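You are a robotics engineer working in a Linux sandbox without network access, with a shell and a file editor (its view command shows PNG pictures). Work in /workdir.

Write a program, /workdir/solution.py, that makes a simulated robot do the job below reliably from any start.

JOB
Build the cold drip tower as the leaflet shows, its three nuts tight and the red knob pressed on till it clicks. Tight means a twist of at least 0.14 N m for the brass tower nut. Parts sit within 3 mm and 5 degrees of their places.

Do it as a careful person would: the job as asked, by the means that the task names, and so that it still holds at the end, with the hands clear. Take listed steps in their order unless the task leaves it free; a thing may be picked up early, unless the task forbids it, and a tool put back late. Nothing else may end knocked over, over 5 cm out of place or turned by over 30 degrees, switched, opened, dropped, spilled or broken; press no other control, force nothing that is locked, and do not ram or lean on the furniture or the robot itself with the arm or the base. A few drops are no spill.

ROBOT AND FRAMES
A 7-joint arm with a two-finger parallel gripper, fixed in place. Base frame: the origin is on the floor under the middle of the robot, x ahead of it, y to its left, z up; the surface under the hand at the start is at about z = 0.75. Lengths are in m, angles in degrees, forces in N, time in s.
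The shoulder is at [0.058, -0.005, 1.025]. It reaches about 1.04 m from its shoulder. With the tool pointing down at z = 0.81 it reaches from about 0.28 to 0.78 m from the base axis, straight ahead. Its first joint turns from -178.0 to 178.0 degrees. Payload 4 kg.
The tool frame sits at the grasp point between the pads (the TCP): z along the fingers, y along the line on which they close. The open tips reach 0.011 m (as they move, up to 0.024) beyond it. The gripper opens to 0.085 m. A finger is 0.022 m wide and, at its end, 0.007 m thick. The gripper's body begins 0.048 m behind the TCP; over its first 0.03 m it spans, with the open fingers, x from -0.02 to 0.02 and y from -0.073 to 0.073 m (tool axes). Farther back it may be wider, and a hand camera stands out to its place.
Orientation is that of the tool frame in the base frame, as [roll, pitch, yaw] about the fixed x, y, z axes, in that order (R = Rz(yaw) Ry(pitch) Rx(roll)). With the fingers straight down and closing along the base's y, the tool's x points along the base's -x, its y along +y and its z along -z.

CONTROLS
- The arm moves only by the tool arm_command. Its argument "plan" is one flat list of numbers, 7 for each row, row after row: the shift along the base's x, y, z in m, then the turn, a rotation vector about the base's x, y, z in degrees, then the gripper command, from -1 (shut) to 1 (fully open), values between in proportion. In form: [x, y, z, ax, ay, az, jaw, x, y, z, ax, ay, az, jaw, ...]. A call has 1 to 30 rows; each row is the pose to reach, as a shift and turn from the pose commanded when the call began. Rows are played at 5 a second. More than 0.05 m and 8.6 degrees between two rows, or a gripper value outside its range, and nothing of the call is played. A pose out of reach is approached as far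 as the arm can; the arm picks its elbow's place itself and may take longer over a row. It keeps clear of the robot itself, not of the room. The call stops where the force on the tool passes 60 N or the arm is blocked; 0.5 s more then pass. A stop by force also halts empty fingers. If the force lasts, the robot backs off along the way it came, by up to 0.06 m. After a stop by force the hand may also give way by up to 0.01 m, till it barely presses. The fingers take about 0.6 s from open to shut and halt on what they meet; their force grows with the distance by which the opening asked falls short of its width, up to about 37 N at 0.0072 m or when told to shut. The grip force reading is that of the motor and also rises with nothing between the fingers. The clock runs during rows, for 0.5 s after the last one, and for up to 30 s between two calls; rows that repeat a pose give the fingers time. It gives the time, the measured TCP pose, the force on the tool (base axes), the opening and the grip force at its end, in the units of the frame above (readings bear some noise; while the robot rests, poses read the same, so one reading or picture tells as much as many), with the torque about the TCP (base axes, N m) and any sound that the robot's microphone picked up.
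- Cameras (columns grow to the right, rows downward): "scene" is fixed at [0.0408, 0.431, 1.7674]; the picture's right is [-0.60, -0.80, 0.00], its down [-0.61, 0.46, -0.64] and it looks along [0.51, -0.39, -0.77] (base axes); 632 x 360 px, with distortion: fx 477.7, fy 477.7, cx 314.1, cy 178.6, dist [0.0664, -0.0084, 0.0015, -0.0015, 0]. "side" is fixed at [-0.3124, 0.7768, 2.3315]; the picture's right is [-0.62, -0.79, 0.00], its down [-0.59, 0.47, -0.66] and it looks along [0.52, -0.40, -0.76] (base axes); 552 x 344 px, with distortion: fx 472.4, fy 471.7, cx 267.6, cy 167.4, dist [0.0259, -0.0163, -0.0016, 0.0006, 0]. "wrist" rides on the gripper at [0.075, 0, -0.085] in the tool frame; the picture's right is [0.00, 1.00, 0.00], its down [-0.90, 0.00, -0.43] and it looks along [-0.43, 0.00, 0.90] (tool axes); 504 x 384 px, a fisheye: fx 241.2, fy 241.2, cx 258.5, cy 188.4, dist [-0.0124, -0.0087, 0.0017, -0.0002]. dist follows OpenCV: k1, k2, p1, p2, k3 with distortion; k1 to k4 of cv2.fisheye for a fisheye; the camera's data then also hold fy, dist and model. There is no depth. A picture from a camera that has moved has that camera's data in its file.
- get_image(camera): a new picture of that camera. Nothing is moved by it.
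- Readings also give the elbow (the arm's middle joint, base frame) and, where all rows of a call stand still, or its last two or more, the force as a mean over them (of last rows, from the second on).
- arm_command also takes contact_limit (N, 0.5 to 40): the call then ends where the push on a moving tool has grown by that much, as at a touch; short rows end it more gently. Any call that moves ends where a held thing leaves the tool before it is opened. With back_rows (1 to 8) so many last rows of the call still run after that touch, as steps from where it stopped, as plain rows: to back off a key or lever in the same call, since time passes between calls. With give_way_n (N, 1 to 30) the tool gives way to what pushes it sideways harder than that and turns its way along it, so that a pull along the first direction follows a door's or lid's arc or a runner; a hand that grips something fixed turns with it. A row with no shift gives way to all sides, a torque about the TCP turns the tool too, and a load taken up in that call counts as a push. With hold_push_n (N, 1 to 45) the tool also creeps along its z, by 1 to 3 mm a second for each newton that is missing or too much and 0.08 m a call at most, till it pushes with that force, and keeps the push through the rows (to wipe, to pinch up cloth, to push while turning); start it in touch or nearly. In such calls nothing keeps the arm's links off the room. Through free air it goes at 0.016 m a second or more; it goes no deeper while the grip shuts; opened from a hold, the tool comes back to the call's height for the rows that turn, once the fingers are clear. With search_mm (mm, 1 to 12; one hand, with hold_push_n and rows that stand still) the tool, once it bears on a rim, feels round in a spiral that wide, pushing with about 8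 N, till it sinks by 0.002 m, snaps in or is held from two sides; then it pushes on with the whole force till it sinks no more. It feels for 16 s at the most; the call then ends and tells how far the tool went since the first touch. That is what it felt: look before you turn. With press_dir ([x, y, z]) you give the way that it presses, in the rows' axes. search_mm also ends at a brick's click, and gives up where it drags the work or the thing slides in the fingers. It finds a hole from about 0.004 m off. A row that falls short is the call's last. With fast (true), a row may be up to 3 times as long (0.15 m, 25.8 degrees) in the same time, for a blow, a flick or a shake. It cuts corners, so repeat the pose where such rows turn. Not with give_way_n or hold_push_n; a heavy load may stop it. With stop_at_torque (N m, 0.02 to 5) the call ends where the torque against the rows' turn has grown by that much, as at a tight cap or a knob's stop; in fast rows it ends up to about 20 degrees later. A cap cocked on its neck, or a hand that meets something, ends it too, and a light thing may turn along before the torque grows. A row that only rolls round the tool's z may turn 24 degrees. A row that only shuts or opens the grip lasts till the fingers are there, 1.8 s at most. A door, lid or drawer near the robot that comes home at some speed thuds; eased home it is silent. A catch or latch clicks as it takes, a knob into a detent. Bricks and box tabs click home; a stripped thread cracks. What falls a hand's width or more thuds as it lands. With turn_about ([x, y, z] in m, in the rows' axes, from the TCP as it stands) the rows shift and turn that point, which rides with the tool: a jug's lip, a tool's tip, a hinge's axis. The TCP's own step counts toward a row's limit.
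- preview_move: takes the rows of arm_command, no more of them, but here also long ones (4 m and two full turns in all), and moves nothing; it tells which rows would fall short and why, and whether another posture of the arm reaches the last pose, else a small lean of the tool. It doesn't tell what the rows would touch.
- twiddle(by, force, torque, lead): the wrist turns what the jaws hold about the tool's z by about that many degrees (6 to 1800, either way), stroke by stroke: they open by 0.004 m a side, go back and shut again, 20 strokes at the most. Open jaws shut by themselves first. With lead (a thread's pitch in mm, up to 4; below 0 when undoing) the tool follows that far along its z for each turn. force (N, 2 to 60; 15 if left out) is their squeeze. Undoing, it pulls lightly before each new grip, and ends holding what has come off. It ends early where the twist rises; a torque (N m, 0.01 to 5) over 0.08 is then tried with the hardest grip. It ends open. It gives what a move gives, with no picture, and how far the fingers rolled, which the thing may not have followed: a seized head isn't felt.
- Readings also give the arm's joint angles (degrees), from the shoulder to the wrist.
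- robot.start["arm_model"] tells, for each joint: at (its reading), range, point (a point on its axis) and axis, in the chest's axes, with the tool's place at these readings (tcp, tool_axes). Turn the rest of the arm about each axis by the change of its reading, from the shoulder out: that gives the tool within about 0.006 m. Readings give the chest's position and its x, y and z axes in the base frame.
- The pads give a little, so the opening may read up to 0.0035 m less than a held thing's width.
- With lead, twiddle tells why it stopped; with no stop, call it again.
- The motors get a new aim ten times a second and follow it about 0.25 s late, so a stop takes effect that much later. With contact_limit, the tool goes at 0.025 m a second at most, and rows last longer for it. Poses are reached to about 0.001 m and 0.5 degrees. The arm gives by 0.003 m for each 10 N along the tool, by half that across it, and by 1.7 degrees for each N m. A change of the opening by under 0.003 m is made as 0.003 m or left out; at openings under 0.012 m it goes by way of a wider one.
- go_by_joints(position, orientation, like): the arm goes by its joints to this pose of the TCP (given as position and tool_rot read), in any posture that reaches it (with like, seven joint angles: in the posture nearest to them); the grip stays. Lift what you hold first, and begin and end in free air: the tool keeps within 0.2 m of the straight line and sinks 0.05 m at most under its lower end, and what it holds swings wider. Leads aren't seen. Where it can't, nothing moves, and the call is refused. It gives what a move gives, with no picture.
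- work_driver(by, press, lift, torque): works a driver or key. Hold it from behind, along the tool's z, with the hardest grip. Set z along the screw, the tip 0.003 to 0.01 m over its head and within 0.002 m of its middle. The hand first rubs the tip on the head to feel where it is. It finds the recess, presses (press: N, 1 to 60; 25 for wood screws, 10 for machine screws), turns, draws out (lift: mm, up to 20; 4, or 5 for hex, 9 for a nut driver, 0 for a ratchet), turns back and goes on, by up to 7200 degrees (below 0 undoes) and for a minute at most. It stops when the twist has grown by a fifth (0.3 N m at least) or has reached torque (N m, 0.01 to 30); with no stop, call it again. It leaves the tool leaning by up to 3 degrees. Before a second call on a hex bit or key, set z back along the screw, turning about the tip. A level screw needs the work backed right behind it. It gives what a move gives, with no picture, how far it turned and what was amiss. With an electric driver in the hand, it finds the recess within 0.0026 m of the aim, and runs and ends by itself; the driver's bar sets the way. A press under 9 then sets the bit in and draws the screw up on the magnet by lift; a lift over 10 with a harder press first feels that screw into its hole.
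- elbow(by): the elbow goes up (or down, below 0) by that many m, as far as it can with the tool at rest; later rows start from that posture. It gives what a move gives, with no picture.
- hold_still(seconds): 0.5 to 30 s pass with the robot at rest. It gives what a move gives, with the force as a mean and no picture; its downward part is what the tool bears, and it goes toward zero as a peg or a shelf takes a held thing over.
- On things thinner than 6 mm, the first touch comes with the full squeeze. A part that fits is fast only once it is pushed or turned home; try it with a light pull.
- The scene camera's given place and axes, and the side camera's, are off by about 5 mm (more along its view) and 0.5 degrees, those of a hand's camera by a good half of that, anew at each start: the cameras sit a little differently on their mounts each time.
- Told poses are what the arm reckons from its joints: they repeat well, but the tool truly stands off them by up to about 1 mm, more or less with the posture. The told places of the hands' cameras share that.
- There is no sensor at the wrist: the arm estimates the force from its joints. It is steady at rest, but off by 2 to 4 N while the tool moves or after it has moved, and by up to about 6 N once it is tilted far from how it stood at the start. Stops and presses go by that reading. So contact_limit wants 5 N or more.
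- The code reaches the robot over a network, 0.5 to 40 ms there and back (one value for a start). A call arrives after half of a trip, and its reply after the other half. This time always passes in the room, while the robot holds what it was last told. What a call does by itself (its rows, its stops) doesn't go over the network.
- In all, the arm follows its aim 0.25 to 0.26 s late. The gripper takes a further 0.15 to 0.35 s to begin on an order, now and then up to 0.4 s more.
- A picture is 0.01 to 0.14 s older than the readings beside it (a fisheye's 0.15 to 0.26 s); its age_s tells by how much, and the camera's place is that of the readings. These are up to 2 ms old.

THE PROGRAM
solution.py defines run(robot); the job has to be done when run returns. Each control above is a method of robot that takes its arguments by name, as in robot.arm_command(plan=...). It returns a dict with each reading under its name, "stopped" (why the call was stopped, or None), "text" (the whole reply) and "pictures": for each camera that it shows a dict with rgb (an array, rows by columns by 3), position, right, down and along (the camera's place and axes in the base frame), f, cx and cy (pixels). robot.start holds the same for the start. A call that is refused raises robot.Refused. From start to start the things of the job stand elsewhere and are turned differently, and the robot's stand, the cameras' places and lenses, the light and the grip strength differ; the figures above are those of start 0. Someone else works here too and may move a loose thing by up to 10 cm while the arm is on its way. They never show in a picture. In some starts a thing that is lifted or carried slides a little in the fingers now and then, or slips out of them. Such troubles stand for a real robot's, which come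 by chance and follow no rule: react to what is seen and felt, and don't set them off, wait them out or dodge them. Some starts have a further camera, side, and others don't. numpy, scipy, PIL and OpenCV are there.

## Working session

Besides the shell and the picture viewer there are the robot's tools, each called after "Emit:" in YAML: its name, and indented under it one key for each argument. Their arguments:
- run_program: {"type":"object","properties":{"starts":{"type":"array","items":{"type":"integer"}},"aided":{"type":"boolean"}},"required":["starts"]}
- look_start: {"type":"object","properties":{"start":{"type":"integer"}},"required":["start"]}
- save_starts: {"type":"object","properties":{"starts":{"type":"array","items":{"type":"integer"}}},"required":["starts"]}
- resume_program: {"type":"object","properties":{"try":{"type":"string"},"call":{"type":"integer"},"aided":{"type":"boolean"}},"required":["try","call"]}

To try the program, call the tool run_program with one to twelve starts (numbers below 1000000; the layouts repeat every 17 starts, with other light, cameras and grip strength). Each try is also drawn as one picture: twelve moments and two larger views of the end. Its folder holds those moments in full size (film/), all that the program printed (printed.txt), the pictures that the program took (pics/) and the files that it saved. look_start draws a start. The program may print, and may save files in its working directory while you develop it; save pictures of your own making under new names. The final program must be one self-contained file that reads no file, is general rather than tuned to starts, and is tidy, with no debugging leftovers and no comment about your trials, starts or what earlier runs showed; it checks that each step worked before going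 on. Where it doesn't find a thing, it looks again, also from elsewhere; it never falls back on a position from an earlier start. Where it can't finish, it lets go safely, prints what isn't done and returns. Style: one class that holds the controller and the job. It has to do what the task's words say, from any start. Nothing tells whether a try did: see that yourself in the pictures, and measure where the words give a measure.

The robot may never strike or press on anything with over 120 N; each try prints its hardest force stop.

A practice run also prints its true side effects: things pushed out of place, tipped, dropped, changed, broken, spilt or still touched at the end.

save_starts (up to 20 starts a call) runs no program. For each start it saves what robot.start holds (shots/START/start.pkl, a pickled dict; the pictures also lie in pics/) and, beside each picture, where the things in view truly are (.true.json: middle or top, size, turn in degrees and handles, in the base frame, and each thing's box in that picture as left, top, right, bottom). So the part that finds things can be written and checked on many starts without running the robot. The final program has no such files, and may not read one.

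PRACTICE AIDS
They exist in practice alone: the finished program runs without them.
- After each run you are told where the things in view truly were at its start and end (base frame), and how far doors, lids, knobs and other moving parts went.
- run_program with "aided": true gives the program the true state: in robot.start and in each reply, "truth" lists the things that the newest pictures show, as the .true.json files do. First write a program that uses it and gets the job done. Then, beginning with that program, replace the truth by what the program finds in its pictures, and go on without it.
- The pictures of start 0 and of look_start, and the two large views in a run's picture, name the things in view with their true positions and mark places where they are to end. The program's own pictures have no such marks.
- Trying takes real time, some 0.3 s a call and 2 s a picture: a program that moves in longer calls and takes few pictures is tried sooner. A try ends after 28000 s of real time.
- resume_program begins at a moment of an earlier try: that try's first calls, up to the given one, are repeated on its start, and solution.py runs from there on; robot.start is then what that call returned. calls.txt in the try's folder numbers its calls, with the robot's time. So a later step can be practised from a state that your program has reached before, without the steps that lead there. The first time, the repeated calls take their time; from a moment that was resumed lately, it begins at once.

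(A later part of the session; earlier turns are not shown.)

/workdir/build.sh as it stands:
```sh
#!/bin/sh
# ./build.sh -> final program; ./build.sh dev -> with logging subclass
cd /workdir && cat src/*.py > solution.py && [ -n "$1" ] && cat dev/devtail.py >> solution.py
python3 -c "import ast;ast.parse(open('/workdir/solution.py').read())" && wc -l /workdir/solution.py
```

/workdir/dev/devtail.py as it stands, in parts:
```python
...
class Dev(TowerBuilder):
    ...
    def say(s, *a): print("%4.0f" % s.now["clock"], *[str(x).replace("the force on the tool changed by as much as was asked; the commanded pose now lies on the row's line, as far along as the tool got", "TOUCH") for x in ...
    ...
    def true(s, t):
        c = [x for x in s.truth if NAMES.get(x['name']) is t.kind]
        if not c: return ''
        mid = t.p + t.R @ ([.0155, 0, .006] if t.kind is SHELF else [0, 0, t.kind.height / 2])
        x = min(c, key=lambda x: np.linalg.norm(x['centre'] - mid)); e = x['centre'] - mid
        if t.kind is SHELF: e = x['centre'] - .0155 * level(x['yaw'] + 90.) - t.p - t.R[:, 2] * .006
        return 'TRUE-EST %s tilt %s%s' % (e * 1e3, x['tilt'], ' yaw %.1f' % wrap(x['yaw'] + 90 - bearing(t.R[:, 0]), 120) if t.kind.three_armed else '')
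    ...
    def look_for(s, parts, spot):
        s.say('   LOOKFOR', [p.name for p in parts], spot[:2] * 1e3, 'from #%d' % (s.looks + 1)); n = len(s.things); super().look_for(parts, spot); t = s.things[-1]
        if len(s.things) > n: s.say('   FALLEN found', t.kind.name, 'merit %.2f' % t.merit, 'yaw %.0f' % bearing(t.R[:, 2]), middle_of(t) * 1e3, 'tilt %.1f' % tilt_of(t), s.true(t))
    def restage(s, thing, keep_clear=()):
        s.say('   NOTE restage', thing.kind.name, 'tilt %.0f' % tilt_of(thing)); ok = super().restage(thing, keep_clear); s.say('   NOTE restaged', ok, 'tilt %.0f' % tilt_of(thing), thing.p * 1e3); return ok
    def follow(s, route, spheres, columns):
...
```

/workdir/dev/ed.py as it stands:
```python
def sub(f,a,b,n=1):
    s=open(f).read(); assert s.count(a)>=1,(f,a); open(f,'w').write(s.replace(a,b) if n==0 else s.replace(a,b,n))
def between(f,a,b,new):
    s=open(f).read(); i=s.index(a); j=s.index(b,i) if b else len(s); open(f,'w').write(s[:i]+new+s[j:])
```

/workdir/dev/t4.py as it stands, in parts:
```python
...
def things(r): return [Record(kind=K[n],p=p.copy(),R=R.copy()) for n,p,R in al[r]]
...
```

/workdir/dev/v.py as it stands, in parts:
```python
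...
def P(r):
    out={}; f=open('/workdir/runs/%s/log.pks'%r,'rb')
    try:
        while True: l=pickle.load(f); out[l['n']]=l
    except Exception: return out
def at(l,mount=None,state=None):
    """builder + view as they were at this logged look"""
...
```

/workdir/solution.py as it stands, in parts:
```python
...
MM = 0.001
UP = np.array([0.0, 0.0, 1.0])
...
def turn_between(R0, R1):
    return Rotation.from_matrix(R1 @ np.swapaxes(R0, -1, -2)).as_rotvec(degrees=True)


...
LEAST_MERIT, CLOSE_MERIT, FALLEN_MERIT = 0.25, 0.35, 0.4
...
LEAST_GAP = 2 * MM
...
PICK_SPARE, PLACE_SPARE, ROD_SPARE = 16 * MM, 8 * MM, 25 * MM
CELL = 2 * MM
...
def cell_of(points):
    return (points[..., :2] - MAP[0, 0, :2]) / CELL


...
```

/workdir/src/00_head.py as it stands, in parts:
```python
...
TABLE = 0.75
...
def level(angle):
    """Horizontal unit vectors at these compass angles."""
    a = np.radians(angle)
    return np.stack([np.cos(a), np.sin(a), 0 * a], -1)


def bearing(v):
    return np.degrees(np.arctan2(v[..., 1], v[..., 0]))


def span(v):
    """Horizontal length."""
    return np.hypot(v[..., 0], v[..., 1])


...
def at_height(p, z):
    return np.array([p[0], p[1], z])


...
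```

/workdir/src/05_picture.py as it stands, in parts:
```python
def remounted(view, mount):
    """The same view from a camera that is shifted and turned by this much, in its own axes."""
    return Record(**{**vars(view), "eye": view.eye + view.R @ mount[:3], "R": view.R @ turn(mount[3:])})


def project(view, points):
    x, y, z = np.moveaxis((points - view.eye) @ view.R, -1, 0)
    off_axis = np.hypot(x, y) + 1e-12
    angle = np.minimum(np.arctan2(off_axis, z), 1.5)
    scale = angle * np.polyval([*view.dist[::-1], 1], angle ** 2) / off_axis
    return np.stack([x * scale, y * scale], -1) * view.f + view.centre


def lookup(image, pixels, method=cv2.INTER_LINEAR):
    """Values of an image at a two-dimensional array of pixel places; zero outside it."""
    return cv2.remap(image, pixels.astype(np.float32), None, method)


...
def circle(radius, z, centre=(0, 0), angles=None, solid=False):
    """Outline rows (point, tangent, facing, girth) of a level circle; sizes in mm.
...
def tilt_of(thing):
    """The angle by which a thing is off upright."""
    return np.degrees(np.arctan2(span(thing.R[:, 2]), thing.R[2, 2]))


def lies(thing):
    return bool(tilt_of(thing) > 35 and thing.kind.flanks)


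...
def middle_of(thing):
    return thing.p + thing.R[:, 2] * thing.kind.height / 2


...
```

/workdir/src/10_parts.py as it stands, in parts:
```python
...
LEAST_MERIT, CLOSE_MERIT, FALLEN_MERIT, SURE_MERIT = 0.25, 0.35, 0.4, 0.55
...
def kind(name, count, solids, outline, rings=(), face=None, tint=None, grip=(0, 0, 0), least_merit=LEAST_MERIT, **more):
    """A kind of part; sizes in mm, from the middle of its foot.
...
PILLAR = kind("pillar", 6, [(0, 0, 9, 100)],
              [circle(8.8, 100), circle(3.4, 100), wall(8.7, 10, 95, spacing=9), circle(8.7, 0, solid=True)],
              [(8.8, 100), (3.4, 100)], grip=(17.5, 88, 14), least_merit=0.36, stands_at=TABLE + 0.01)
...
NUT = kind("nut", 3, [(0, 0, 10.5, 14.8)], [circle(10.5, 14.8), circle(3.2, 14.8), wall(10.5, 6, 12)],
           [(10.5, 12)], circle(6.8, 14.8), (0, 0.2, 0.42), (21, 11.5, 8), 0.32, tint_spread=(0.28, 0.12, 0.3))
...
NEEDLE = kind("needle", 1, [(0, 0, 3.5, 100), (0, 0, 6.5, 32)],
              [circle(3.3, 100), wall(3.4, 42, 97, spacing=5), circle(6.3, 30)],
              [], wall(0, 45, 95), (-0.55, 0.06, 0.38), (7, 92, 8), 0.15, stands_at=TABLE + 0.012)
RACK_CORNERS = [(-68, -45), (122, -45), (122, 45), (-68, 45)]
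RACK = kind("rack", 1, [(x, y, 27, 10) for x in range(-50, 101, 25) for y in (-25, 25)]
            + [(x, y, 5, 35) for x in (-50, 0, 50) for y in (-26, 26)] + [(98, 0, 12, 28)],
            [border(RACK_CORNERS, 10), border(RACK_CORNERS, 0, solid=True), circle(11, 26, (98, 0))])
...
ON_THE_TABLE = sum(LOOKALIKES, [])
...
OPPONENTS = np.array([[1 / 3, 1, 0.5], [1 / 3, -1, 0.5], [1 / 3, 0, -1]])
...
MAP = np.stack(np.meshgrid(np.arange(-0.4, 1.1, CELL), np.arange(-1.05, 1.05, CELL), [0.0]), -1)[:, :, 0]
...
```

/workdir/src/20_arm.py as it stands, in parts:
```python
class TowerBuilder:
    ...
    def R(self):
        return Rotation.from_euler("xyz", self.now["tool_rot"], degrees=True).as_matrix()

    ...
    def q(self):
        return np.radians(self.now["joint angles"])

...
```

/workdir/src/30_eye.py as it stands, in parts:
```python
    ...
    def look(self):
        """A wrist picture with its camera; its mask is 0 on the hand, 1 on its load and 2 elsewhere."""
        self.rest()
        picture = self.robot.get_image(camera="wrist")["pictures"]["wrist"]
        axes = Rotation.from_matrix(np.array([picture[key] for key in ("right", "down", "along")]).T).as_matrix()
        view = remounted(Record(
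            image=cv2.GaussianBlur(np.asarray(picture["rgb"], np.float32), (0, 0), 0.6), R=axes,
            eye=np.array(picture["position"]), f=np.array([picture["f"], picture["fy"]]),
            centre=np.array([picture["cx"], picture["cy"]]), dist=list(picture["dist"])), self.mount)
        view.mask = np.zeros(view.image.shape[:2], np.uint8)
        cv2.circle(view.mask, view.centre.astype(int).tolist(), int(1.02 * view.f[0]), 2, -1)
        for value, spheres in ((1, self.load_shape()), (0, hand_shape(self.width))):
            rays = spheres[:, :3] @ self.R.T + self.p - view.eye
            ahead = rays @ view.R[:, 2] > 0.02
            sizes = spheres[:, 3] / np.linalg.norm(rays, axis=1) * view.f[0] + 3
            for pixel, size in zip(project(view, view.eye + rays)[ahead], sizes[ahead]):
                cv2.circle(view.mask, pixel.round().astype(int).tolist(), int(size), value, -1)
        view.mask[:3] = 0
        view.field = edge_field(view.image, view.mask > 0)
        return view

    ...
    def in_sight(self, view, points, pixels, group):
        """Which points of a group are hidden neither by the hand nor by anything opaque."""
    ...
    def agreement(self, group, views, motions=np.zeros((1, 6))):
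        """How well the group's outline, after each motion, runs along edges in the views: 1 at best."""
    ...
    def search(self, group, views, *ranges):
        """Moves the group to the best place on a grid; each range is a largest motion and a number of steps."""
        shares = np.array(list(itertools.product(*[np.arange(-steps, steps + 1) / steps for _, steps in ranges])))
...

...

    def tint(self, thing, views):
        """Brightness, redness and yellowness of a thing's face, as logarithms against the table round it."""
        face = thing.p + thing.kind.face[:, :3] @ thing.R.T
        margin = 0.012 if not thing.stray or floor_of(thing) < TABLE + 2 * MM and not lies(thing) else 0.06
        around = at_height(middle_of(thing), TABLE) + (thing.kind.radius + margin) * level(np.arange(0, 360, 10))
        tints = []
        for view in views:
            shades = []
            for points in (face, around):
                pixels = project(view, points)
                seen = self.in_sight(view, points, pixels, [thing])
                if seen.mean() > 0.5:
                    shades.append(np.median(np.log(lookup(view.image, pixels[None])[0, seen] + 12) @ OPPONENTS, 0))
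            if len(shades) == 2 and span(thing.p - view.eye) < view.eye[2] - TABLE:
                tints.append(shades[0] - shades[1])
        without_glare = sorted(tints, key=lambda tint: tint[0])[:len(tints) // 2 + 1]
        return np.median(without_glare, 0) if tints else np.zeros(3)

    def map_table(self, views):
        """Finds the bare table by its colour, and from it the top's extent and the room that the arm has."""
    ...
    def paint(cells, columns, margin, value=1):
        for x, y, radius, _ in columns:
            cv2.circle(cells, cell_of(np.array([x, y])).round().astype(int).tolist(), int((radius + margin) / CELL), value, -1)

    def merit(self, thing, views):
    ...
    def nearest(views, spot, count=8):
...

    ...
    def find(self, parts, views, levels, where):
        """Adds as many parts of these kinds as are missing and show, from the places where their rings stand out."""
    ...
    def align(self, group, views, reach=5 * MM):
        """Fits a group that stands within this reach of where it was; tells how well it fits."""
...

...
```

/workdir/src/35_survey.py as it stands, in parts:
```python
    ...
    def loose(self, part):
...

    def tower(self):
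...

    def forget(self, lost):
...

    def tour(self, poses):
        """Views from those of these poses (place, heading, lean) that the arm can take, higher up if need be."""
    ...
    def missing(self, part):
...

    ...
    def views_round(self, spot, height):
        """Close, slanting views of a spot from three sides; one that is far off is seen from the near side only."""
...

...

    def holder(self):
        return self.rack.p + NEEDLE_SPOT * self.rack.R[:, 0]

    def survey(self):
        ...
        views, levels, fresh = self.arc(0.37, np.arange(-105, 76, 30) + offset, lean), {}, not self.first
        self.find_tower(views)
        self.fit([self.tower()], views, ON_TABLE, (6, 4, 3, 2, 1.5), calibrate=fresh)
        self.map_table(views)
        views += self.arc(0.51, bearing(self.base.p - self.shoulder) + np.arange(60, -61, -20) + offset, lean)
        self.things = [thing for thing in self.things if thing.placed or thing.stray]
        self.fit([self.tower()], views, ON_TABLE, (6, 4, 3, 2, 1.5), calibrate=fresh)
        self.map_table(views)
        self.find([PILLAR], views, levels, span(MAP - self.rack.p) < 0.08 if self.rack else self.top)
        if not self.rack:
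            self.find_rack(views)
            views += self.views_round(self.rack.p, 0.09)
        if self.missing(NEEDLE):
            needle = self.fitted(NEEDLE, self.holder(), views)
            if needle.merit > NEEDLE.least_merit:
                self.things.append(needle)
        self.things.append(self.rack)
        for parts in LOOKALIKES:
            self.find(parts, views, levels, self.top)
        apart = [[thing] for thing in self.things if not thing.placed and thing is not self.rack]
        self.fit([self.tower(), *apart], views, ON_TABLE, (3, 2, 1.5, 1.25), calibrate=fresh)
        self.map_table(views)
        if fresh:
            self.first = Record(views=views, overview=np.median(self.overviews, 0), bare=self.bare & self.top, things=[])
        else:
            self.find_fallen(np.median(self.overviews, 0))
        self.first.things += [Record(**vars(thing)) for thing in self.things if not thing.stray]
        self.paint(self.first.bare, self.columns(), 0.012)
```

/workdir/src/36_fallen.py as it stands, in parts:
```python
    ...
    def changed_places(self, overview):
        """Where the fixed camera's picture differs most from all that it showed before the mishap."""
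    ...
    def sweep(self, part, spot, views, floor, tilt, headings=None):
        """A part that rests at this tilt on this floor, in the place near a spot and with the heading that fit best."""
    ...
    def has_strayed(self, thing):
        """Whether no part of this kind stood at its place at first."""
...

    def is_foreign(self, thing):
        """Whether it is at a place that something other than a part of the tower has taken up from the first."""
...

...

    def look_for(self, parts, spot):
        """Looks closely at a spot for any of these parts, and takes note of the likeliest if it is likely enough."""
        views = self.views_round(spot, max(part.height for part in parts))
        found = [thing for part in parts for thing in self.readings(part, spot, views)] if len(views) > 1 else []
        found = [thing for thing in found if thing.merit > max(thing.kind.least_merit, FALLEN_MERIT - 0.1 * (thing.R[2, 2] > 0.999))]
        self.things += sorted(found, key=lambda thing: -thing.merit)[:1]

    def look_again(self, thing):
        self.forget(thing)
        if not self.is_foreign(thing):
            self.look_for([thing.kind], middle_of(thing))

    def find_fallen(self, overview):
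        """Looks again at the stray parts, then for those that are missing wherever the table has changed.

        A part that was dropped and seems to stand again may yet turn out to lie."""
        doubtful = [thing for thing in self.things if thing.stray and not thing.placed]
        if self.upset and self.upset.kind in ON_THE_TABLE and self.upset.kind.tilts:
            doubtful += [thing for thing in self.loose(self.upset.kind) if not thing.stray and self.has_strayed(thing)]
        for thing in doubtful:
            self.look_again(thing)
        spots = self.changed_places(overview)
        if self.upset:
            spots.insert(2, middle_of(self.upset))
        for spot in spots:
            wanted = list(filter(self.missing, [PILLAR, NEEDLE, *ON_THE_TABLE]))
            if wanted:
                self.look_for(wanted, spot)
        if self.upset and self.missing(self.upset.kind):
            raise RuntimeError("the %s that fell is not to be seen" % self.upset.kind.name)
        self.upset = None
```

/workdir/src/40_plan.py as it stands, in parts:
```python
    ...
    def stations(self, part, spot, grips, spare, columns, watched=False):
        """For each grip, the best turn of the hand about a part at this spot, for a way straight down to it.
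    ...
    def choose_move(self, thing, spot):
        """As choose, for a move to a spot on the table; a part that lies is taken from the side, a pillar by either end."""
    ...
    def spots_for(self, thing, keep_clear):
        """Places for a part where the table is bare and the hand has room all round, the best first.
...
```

```bash
cd /workdir && python3 - <<'E'
exec(open('dev/ed.py').read())
sub('src/10_parts.py','[(-68, -45), (122, -45), (122, 45), (-68, 45)]','[(-70, -45), (120, -45), (120, 45), (-70, 45)]')
f='src/30_eye.py'
between(f,'    def tint(','        without_glare','''    def tint(self, thing, views):
        """Brightness, redness and yellowness of a thing's face, as logarithms against the table round it."""
        face = thing.p + thing.kind.face[:, :3] @ thing.R.T
        rings = [at_height(thing.p, TABLE) + (thing.kind.radius + margin) * level(np.arange(0, 360, 10))
                 for margin in (0.012, 0.06)]
        tints = []
        for view in views:
            shades = []
            for points in (face, *rings):
                pixels = project(view, points)
                seen = self.in_sight(view, points, pixels, [thing])
                if seen.mean() > 0.5 and (shades or points is face):
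                    shades.append(np.median(np.log(lookup(view.image, pixels[None])[0, seen] + 12) @ OPPONENTS, 0))
            if len(shades) > 1 and span(thing.p - view.eye) < view.eye[2] - TABLE:
                tints.append(shades[0] - shades[1])
''')
f='src/35_survey.py'
sub(f,'    def holder(self):','''    def follow_rack(self, views):
        """Finds the rack again near its last place, since a part that falls on it may shift it."""
        near, headings = self.nearest(views, self.rack.p, 4), bearing(self.rack.R[:, 0]) + np.arange(-30, 31, 1.5)
        found = self.sweep(RACK, self.rack.p, near, TABLE, 0, headings)
        if self.agreement([found], near)[0] > CLOSE_MERIT:
            self.rack.p, self.rack.R = found.p, found.R

    def holder(self):''')
sub(f,'''        self.find([PILLAR], views, levels,''','''        if self.rack:
            self.follow_rack(views)
        self.find([PILLAR], views, levels,''')
f='src/36_fallen.py'
between(f,'    def look_for(',None,'''    def look_for(self, parts, spot):
        """Looks closely at a spot for any of these parts; a sure find is noted, and an unsure one is returned."""
        views = self.views_round(spot, max(part.height for part in parts))
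        for view in views:
            for pixel in project(view, self.rack.p + RACK.outline[:, :3] @ self.rack.R.T):
                cv2.circle(view.mask, pixel.round().astype(int).tolist(), 2, 1, -1)
        found = [thing for part in parts for thing in self.readings(part, spot, views)] if len(views) > 1 else []
        found = [thing for thing in found if thing.merit > max(
            thing.kind.least_merit, FALLEN_MERIT - 0.1 * (tilt_of(thing) < 2))]
        found = sorted(found, key=lambda thing: -thing.merit)[:1]
        self.things += [thing for thing in found if thing.merit > SURE_MERIT]
        return [thing for thing in found if thing.merit <= SURE_MERIT]

    def look_again(self, thing):
        self.forget(thing)
        return [] if self.is_foreign(thing) else self.look_for([thing.kind], middle_of(thing))

    def find_fallen(self, overview):
        """Looks again at the stray parts, then for those that are missing wherever the table has changed.

        A part that was dropped and seems to stand again may yet turn out to lie."""
        doubtful = [thing for thing in self.things if thing.stray and not thing.placed]
        if self.upset and self.upset.kind in ON_THE_TABLE and self.upset.kind.tilts:
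            doubtful += [thing for thing in self.loose(self.upset.kind) if not thing.stray and self.has_strayed(thing)]
        unsure = sum(map(self.look_again, doubtful), [])
        spots = self.changed_places(overview)
        if self.upset:
            spots.insert(2, middle_of(self.upset))
        for spot in spots:
            wanted = list(filter(self.missing, [PILLAR, NEEDLE, *ON_THE_TABLE]))
            if wanted:
                unsure += self.look_for(wanted, spot)
        for thing in sorted(unsure, key=lambda thing: -thing.merit):
            if self.missing(thing.kind) and all(span(middle_of(thing) - middle_of(other)) > 0.015 for other in self.things):
                self.things.append(thing)
        if self.upset and self.missing(self.upset.kind):
            raise RuntimeError("the %s that fell is not to be seen" % self.upset.kind.name)
        self.upset = None
''')
sub('src/50_job.py','                self.look_again(thing)','                self.things += self.look_again(thing)')
f='dev/devtail.py'
sub(f,"n = len(s.things); super().look_for(parts, spot); t = s.things[-1]\n        if len(s.things) > n: s.say(","n = len(s.things); u = super().look_for(parts, spot); t = (s.things + u)[-1]\n        if len(s.things + u) > n: s.say(")
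sub(f,"'tilt %.1f' % tilt_of(t), s.true(t))\n","'tilt %.1f' % tilt_of(t), s.true(t))\n        return u\n")
E
cat > dev/t68.py <<'E'
exec(open('/workdir/dev/v.py').read())
def case(r,n,spot,s0,kind=NEEDLE,k=3):
    lg=P(r); b,_=at(lg[n]); vs=[at(lg[i])[1] for i in range(n,n+k)]
    b.first=Record(views=[at(lg[i],lg[n]['mount'])[1] for i in range(1,15)],bare=np.ones(MAP.shape[:2],np.uint8),things=[])
    keep=b.things; b.things=b.tower(); b.follow_rack([at(lg[i])[1] for i in range(s0,s0+13)]); b.things=keep
    b.views_round=lambda *a: vs; rd=b.readings
    def readings(*a):
        rs=list(rd(*a)); hue=np.array(kind.tint[1:])
        for t in sorted(rs,key=lambda t:-t.merit)[:2]: print(r,n,'merit %.2f agree %.2f'%(t.merit,b.agreement([t],vs)[0]),'share %.2f'%(b.tint(t,vs)[1:]@hue/(hue@hue)),'tilt %.0f'%tilt_of(t),middle_of(t)*1e3)
        return rs
    b.readings=readings; b.look_for([kind],np.r_[spot,0]*1e-3)
case('036_start8',194,(628,122),181); case('036_start8',194,(680,50),181); case('036_start5',208,(432,-224),195)
case('036_start2',244,(582,44),231); case('036_start2',250,(550,89),231); case('036_start2',289,(582,46),273)
case('034_start10',35,(454,-204),22,NUT)
E
python3 dev/t68.py
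```

```text
036_start8 194 merit 0.10 agree 0.34 share 0.00 tilt 92 [611.29 167.61 765.4 ]
036_start8 194 merit 0.00 agree 0.34 share 0.00 tilt 93 [579.85 148.9  762.23]
036_start8 194 merit 0.61 agree 0.61 share 1.20 tilt 92 [686.65  40.28 755.4 ]
036_start8 194 merit 0.19 agree 0.35 share 0.46 tilt 13 [643.13   4.65 815.99]
036_start5 208 merit 0.58 agree 0.68 share 1.90 tilt 102 [ 422.57 -217.59  763.33]
036_start5 208 merit 0.58 agree 0.68 share 1.90 tilt 102 [ 422.53 -217.57  763.28]
036_start2 244 merit 0.29 agree 0.53 share 0.00 tilt 92 [588.18  36.77 765.4 ]
036_start2 244 merit 0.26 agree 0.50 share 0.00 tilt 92 [586.56  36.1  771.4 ]
036_start2 250 merit 0.27 agree 0.61 share 0.00 tilt 88 [587.37  35.95 766.18]
036_start2 250 merit 0.16 agree 0.40 share 0.00 tilt 92 [588.96  43.83 765.4 ]
036_start2 289 merit 0.31 agree 0.55 share 0.00 tilt 92 [590.38   2.97 771.4 ]
036_start2 289 merit 0.26 agree 0.50 share 0.00 tilt 92 [588.6   34.17 765.4 ]
034_start10 35 merit 0.65 agree 0.65 share 1.85 tilt 0 [ 463.5  -200.45  767.4 ]
034_start10 35 merit 0.58 agree 0.68 share 1.85 tilt 4 [ 463.72 -200.92  767.77]
```

```bash
cd /workdir && python3 - <<'E'
exec(open('dev/ed.py').read())
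f='src/30_eye.py'
sub(f,'''            for points in (face, *rings):
''','''            for points, enough in zip((face, *rings), (0.5, 0.5, 0.15)):
''')
sub(f,'if seen.mean() > 0.5 and (shades','if seen.mean() > enough and (shades')
sub('dev/t68.py',"b.readings=readings; b.look_for([kind],np.r_[spot,0]*1e-3)","""b.readings=readings; n0=len(b.things); b.things+=b.look_for([kind],np.r_[spot,0]*1e-3)
    if len(b.things)>n0 and lies(b.things[-1]):
        x=b.things[-1]; b.map_table([at(lg[i])[1] for i in range(s0,s0+13)])
        for s in b.spots_for(x,()):
            c=b.choose_move(x,s)
            if c: break
        print('   PLAN','none' if not c else ('tilt %.0f'%tilt_of(s),s.p,'lean %.0f'%np.degrees(np.arctan2(c[1].R[2,0],-c[1].R[2,2])),'side %.0f'%np.degrees(np.arcsin(c[1].R[2,1])),'gap %.1f'%(c[1].gap*1e3),c[1].grip.p*1e3,c[1].grip.cost*1e3))""")
E
python3 dev/t68.py
```

```text
036_start8 194 merit 0.34 agree 0.34 share 0.71 tilt 92 [611.29 167.61 765.4 ]
036_start8 194 merit 0.24 agree 0.34 share 0.74 tilt 93 [579.85 148.9  762.23]
036_start8 194 merit 0.61 agree 0.61 share 1.20 tilt 92 [686.65  40.28 755.4 ]
036_start8 194 merit 0.19 agree 0.35 share 0.46 tilt 13 [643.13   4.65 815.99]
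   PLAN ('tilt 0', array([0.62, 0.12, 0.76]), 'lean -6', 'side -0', 'gap 12.0', array([-24.78,   0.  ,  93.73]), np.float64(1.9109550206369172))
036_start5 208 merit 0.58 agree 0.68 share 1.67 tilt 102 [ 422.57 -217.59  763.33]
036_start5 208 merit 0.58 agree 0.68 share 1.67 tilt 102 [ 422.53 -217.57  763.28]
   PLAN ('tilt 0', array([ 0.46, -0.27,  0.76]), 'lean -11', 'side 1', 'gap 12.0', array([-20.74,   0.  ,  71.7 ]), np.float64(-2.695492160843038))
036_start2 244 merit 0.53 agree 0.53 share 1.89 tilt 92 [588.18  36.77 765.4 ]
036_start2 244 merit 0.50 agree 0.50 share 1.72 tilt 92 [586.56  36.1  771.4 ]
   PLAN ('tilt 92', array([0.56, 0.33, 0.76]), 'lean 30', 'side -10', 'gap 3.0', array([-24.03,   0.  ,  39.99]), np.float64(4.100187838866546))
036_start2 250 merit 0.51 agree 0.61 share 1.94 tilt 88 [587.37  35.95 766.18]
036_start2 250 merit 0.40 agree 0.40 share 1.76 tilt 92 [588.96  43.83 765.4 ]
   PLAN none
036_start2 289 merit 0.55 agree 0.55 share 1.76 tilt 92 [590.38   2.97 771.4 ]
036_start2 289 merit 0.50 agree 0.50 share 1.72 tilt 92 [588.6   34.17 765.4 ]
   PLAN ('tilt 0', array([0.56, 0.06, 0.76]), 'lean -26', 'side 10', 'gap 7.9', array([-25.69,   0.  ,  83.44]), np.float64(4.089358947164716))
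034_start10 35 merit 0.65 agree 0.65 share 1.85 tilt 0 [ 463.5  -200.45  767.4 ]
034_start10 35 merit 0.58 agree 0.68 share 1.85 tilt 4 [ 463.72 -200.92  767.77]
```

```bash
cd /workdir && ./build.sh && awk 'length>120{print FILENAME":"FNR": "length": "$0}' src/*.py | cut -c1-200; python3 - <<'E'
import ast,re,collections
s=open('/workdir/solution.py').read(); t=ast.parse(s)
names=[n.name for n in ast.walk(t) if isinstance(n,(ast.FunctionDef,ast.ClassDef))]+[x.id for n in t.body if isinstance(n,ast.Assign) for tg in n.targets for x in ast.walk(tg) if isinstance(x,ast.Name)]
print([n for n in names if len(re.findall(r'\b%s\b'%n,s))<2])
attrs=collections.Counter(re.findall(r'self\.(\w+)',s)); print([a for a,c in attrs.items() if c<2 and 'def '+a not in s])
for f in ast.walk(t):
    if isinstance(f,ast.FunctionDef):
        st={x.id for x in ast.walk(f) if isinstance(x,ast.Name) and isinstance(x.ctx,ast.Store)}|{a.arg for a in f.args.args}; ld={x.id for x in ast.walk(f) if isinstance(x,ast.Name) and isinstance(x.ctx,ast.Load)}
        if st-ld-{'_','self'}: print(f.name,st-ld-{'_','self'})
print([f.name for f in ast.walk(t) if isinstance(f,ast.FunctionDef) and not ast.get_docstring(f)])
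E
python3 -m pyflakes solution.py 2>&1 | head -3; python3 -m pycodestyle --max-line-length=120 solution.py 2>&1 | head -3
```

```text
1712 /workdir/solution.py
src/20_arm.py:92: 125:             R = R @ (np.eye(3) + np.sin(angle)[:, None, None] * cross + (1 - np.cos(angle))[:, None, None] * (cross @ cross))
src/20_arm.py:103: 123:         q[:, 1] = np.arctan2(span(wrist), wrist[:, 2]) - np.arccos((upper ** 2 + far ** 2 - fore ** 2) / (2 * upper * far))
src/20_arm.py:232: 123:             astray = np.linalg.norm(self.p - tcp[part[-1]]) > 0.01 or np.linalg.norm(turn_between(self.R, R[part[-1]])) > 4
src/30_eye.py:177: 127:             cv2.circle(cells, cell_of(np.array([x, y])).round().astype(int).tolist(), int((radius + margin) / CELL), value, -1)
src/30_eye.py:225: 122:         self.search(group, views, *ranges, *[([0, 0, 0, 0, 0, 0.6 * reach / MM], steps // 2)] * group[0].kind.three_armed)
src/30_eye.py:252: 121:         slips = np.array(list(itertools.product(np.arange(-1, 13, 0.5), range(-8, 9) if part.kind.three_armed else [0])))
src/35_survey.py:26: 127:         return self.tour([(at_height(self.shoulder + distance * level(heading), 1.08), heading, lean) for heading in headings])
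src/35_survey.py:115: 121:             self.first = Record(views=views, overview=np.median(self.overviews, 0), bare=self.bare & self.top, things=[])
src/36_fallen.py:9: 125:         rays = (MAP + UP * (TABLE + 0.01) - camera["position"]) @ np.array([camera[k] for k in ("right", "down", "along")]).T
src/36_fallen.py:11: 121:         pixels = flat * (1 + camera["dist"][0] * span(flat)[..., None] ** 2) * camera["f"] + (camera["cx"], camera["cy"])
src/36_fallen.py:62: 125:         return not any(first.kind is thing.kind and span(first.p - middle_of(thing)) < 8 * MM for first in self.first.things)
src/36_fallen.py:124: 124:             if self.missing(thing.kind) and all(span(middle_of(thing) - middle_of(other)) > 0.015 for other in self.things):
src/40_plan.py:52: 126:         ends = [end for end in self.stations(part, goal, grips, PLACE_SPARE, columns) if end.gap > LEAST_GAP] if grips else []
src/40_plan.py:61: 124:         """As choose, for a move to a spot on the table; a part that lies is taken from the side, a pillar by either end."""
src/40_plan.py:79: 121:         The needle stands only in its holder. A part that lies may have to be laid down handier before it is stood up."""
src/50_job.py:271: 123:         if self.align(self.tower(), views, 10 * MM) < 1.6 * LEAST_MERIT or self.align([part], views, 2 * MM) < CLOSE_MERIT:
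['__init__']
[]
['unit', 'bearing', 'wrap', 'turn', 'turn_between', 'at_height', 'project', 'turned', 'lies', 'own_outline', 'middle_of', 'shelf_outline', 'cell_of', 'run', '__init__', 'p', 'R', 'q', 'width', 'force', 'move', 'set_jaws', 'rest', 'jacobian', 'within_limits', 'filled_in', 'go_by_joints', 'outline_of', 'paint', 'nearest', 'note_grip', 'loose', 'tower', 'forget', 'arc', 'missing', 'put_tower', 'views_of_tower', 'holder', 'look_again', 'tower_top', 'bear_down', 'check_hold', 'put_down', 'rod_distances', 'swing']
python3.13: No module named pyflakes
python3.13: No module named pycodestyle
```

```bash
cd /workdir && python3 - <<'E'
def rep(f,a,b):
    f='src/'+f; s=open(f).read(); assert s.count(a)==1,(f,a,s.count(a)); open(f,'w').write(s.replace(a,b))
rep('20_arm.py','''            R = R @ (np.eye(3) + np.sin(angle)[:, None, None] * cross + (1 - np.cos(angle))[:, None, None] * (cross @ cross))
''','''            sin, cos = np.sin(angle)[:, None, None], np.cos(angle)[:, None, None]
            R = R @ (np.eye(3) + sin * cross + (1 - cos) * (cross @ cross))
''')
rep('20_arm.py','''        q[:, 1] = np.arctan2(span(wrist), wrist[:, 2]) - np.arccos((upper ** 2 + far ** 2 - fore ** 2) / (2 * upper * far))
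''','''        q[:, 1] = np.arctan2(span(wrist), wrist[:, 2])
        q[:, 1] -= np.arccos((upper ** 2 + far ** 2 - fore ** 2) / (2 * upper * far))
''')
rep('20_arm.py','''            astray = np.linalg.norm(self.p - tcp[part[-1]]) > 0.01 or np.linalg.norm(turn_between(self.R, R[part[-1]])) > 4
''','''            off, askew = np.linalg.norm([self.p - tcp[part[-1]], turn_between(self.R, R[part[-1]])], axis=1)
            astray = off > 0.01 or askew > 4
''')
rep('30_eye.py','''        for x, y, radius, _ in columns:
            cv2.circle(cells, cell_of(np.array([x, y])).round().astype(int).tolist(), int((radius + margin) / CELL), value, -1)
''','''        """Marks on a map the ground that these columns take up."""
        for x, y, radius, _ in columns:
            centre = cell_of(np.array([x, y])).round().astype(int).tolist()
            cv2.circle(cells, centre, int((radius + margin) / CELL), value, -1)
''')
rep('30_eye.py','''        self.search(group, views, *ranges, *[([0, 0, 0, 0, 0, 0.6 * reach / MM], steps // 2)] * group[0].kind.three_armed)
''','''        if group[0].kind.three_armed:
            ranges.append(([0, 0, 0, 0, 0, 0.6 * reach / MM], steps // 2))
        self.search(group, views, *ranges)
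''')
rep('30_eye.py','''        slips = np.array(list(itertools.product(np.arange(-1, 13, 0.5), range(-8, 9) if part.kind.three_armed else [0])))
''','''        yaws = range(-8, 9) if part.kind.three_armed else [0]
        slips = np.array(list(itertools.product(np.arange(-1, 13, 0.5), yaws)))
''')
rep('35_survey.py','''        return self.tour([(at_height(self.shoulder + distance * level(heading), 1.08), heading, lean) for heading in headings])
''','''        """Views of the table from places at this distance from the robot."""
        places = at_height(self.shoulder, 1.08) + distance * level(headings)
        return self.tour([(p, heading, lean) for p, heading in zip(places, headings)])
''')
rep('35_survey.py','''        if fresh:
            self.first = Record(views=views, overview=np.median(self.overviews, 0), bare=self.bare & self.top, things=[])
        else:
            self.find_fallen(np.median(self.overviews, 0))
''','''        overview = np.median(self.overviews, 0)
        if fresh:
            self.first = Record(views=views, overview=overview, bare=self.bare & self.top, things=[])
        else:
            self.find_fallen(overview)
''')
rep('36_fallen.py','''        rays = (MAP + UP * (TABLE + 0.01) - camera["position"]) @ np.array([camera[k] for k in ("right", "down", "along")]).T
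        flat = rays[..., :2] / rays[..., 2:]
        pixels = flat * (1 + camera["dist"][0] * span(flat)[..., None] ** 2) * camera["f"] + (camera["cx"], camera["cy"])
''','''        rays = (MAP + UP * (TABLE + 0.01) - camera["position"]) @ axes_of(camera)
        flat = rays[..., :2] / rays[..., 2:]
        flat *= 1 + camera["dist"][0] * span(flat)[..., None] ** 2
        pixels = flat * camera["f"] + (camera["cx"], camera["cy"])
''')
rep('30_eye.py','''        axes = Rotation.from_matrix(np.array([picture[key] for key in ("right", "down", "along")]).T).as_matrix()
''','')
rep('30_eye.py','(0, 0), 0.6), R=axes,','(0, 0), 0.6), R=axes_of(picture),')
rep('05_picture.py','''
def remounted(''','''

def axes_of(picture):
    return Rotation.from_matrix(np.array([picture[key] for key in ("right", "down", "along")]).T).as_matrix()


def remounted(''')
rep('36_fallen.py','''        return not any(first.kind is thing.kind and span(first.p - middle_of(thing)) < 8 * MM for first in self.first.things)
''','''        return all(span(first.p - middle_of(thing)) > 8 * MM for first in self.first.things if first.kind is thing.kind)
''')
rep('36_fallen.py','''            if self.missing(thing.kind) and all(span(middle_of(thing) - middle_of(other)) > 0.015 for other in self.things):
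''','''            apart = all(span(middle_of(thing) - middle_of(other)) > 0.015 for other in self.things)
            if apart and self.missing(thing.kind):
''')
rep('40_plan.py','''        ends = [end for end in self.stations(part, goal, grips, PLACE_SPARE, columns) if end.gap > LEAST_GAP] if grips else []
''','''        ends = self.stations(part, goal, grips, PLACE_SPARE, columns) if grips else []
        ends = [end for end in ends if end.gap > LEAST_GAP]
''')
rep('40_plan.py','"""As choose, for a move to a spot on the table; a part that lies is taken from the side, a pillar by either end."""','"""As choose, for a move on the table; a part that lies is taken from the side, a pillar by either end."""')
rep('40_plan.py','The needle stands only in its holder. A part that lies may have to be laid down handier before it is stood up."""','The needle stands only in its holder. A part that lies may have to be laid handier before it is stood up."""')
rep('50_job.py','''        if self.align(self.tower(), views, 10 * MM) < 1.6 * LEAST_MERIT or self.align([part], views, 2 * MM) < CLOSE_MERIT:
''','''        tower_shows = self.align(self.tower(), views, 10 * MM) > 1.6 * LEAST_MERIT
        if not tower_shows or self.align([part], views, 2 * MM) < CLOSE_MERIT:
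''')
E
./build.sh; awk 'length>120{print FILENAME":"FNR": "length}' solution.py; python3 - <<'E'
L=open('/workdir/solution.py').read().split('\n')
for i,l in enumerate(L):
    if l.startswith(('def ','class ')) and not (L[i-1]==''==L[i-2] and L[i-3]!=''): print('blank',i+1,l)
    if l.startswith('    def ') and not (L[i-1].startswith('    @') or (L[i-1]=='' and L[i-2]!='')): print('blank',i+1,l)
    if l.startswith('    # ---') and not (L[i-1]=='' and L[i-2]!=''): print('blank',i+1,l)
    if l!=l.rstrip(): print('trail',i+1)
E
python3 dev/t50.py 2>&1 | tail -12 | cut -c1-200; python3 dev/t68.py | grep PLAN | cut -c1-80
```

```text
1723 /workdir/solution.py
solution.py:1164: 125
solution.py:1226: 124
solution.py:1282: 126
solution.py:1291: 124
solution.py:1309: 121
solution.py:1633: 123
blank 112 def remounted(view, mount):
blank 468 class TowerBuilder:
blank 1104     # ------------------------------------------------------------------ finding what has fallen
Traceback (most recent call last):
  File "/workdir/dev/t50.py", line 3, in <module>
    b,v=at(last); views=[see(b,l) for l in log.values()]
        ~~^^^^^^
  File "<string>", line 59, in at
  File "<string>", line 15, in see
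  File "src", line 724, in look
NameError: name 'axes_of' is not definedTraceback (most recent call last):
  File "<stdin>", line 57, in <module>
  File "<stdin>", line 2, in rep
AssertionError: ('src/05_picture.py', '\ndef remounted(', 0)
Traceback (most recent call last):
  File "/workdir/dev/t68.py", line 18, in <module>
    case('036_start8',194,(628,122),181); case('036_start8',194,(680,50),181); case('036_start5',208,(432,-224),195)
    ~~~~^^^^^^^^^^^^^^^^^^^^^^^^^^^^^^^^
  File "/workdir/dev/t68.py", line 3, in case
    lg=P(r); b,_=at(lg[n]); vs=[at(lg[i])[1] for i in range(n,n+k)]
                 ~~^^^^^^^
  File "<string>", line 59, in at
  File "<string>", line 15, in see
  File "src", line 724, in look
NameError: name 'axes_of' is not defined
```

```bash
cd /workdir && ls src dev | head -120 && wc -l src/*.py && cat build.sh && head -30 src/05_picture.py
```

```text
dev:
__pycache__
ba.py
brief.sh
cam.py
crop.py
devtail.py
ed.py
hand.py
ikchk.py
kin.py
lib.py
mont.py
odd.py
ortho.py
rec.py
rec.sh
rz.py
sinks.py
slides.py
t1.py
t10.py
t11.py
t12.py
t13.py
t14.py
t15.py
t16.py
t17.py
t18.py
t19.py
t2.py
t20.py
t21.py
t22.py
t23.py
t24.py
t25.py
t26.py
t27.py
t28.py
t29.py
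t3.py
t30.py
t31.py
t32.py
t33.py
t34.py
t35.py
t36.py
t37.py
t38.py
t39.py
t4.py
t40.py
t41.py
t42.py
t43.py
t5.py
t50.py
t51.py
t52.py
t53.py
t54.py
t55.py
t56.py
t57.py
t58.py
t59.py
t6.py
t60.py
t61.py
t62.py
t63.py
t64.py
t65.py
t66.py
t67.py
t68.py
t7.py
t8.py
t9.py
top.py
v.py

src:
00_head.py
05_picture.py
10_parts.py
20_arm.py
30_eye.py
35_survey.py
36_fallen.py
40_plan.py
50_job.py
  111 src/00_head.py
  145 src/05_picture.py
  210 src/10_parts.py
  249 src/20_arm.py
  264 src/30_eye.py
  122 src/35_survey.py
  129 src/36_fallen.py
  132 src/40_plan.py
  361 src/50_job.py
 1723 total
#!/bin/sh
# ./build.sh -> final program; ./build.sh dev -> with logging subclass
cd /workdir && cat src/*.py > solution.py && [ -n "$1" ] && cat dev/devtail.py >> solution.py
python3 -c "import ast;ast.parse(open('/workdir/solution.py').read())" && wc -l /workdir/solution.py
def remounted(view, mount):
    """The same view from a camera that is shifted and turned by this much, in its own axes."""
    return Record(**{**vars(view), "eye": view.eye + view.R @ mount[:3], "R": view.R @ turn(mount[3:])})


def project(view, points):
    x, y, z = np.moveaxis((points - view.eye) @ view.R, -1, 0)
    off_axis = np.hypot(x, y) + 1e-12
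    angle = np.minimum(np.arctan2(off_axis, z), 1.5)
    scale = angle * np.polyval([*view.dist[::-1], 1], angle ** 2) / off_axis
    return np.stack([x * scale, y * scale], -1) * view.f + view.centre


def lookup(image, pixels, method=cv2.INTER_LINEAR):
    """Values of an image at a two-dimensional array of pixel places; zero outside it."""
    return cv2.remap(image, pixels.astype(np.float32), None, method)


def edge_field(image, clear):
    """Cosine and sine of twice the edge normal's angle, fading to zero where there is no edge."""
    dx, dy = cv2.Scharr(image, -1, 1, 0) / 32, cv2.Scharr(image, -1, 0, 1) / 32
    xx, yy, xy = (dx * dx).sum(2), (dy * dy).sum(2), (dx * dy).sum(2)
    grain = np.median((xx + yy)[clear]) if clear.any() else 0
    return np.dstack([xx - yy, 2 * xy]) * (clear / (xx + yy + 4 * grain + 3))[..., None].astype(np.float32)


def nearest_edges(view, pixels, normals, reach):
    """How far along its normal each pixel is from a marked edge, and whether there is one in reach."""
    steps = np.arange(-reach - 1.25, reach + 1.3, 0.25)
    profile = lookup(view.image, pixels[:, None] + steps[:, None] * normals[:, None], cv2.INTER_CUBIC)
```

```bash
cd /workdir && ./build.sh; awk 'length > 120 {print FILENAME": "FNR": "length}' src/*.py; cat dev/ed.py
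```

```text
1723 /workdir/solution.py
src/36_fallen.py: 63: 125
src/36_fallen.py: 125: 124
src/40_plan.py: 52: 126
src/40_plan.py: 61: 124
src/40_plan.py: 79: 121
src/50_job.py: 271: 123
def sub(f,a,b,n=1):
    s=open(f).read(); assert s.count(a)>=1,(f,a); open(f,'w').write(s.replace(a,b) if n==0 else s.replace(a,b,n))
def between(f,a,b,new):
    s=open(f).read(); i=s.index(a); j=s.index(b,i) if b else len(s); open(f,'w').write(s[:i]+new+s[j:])
```

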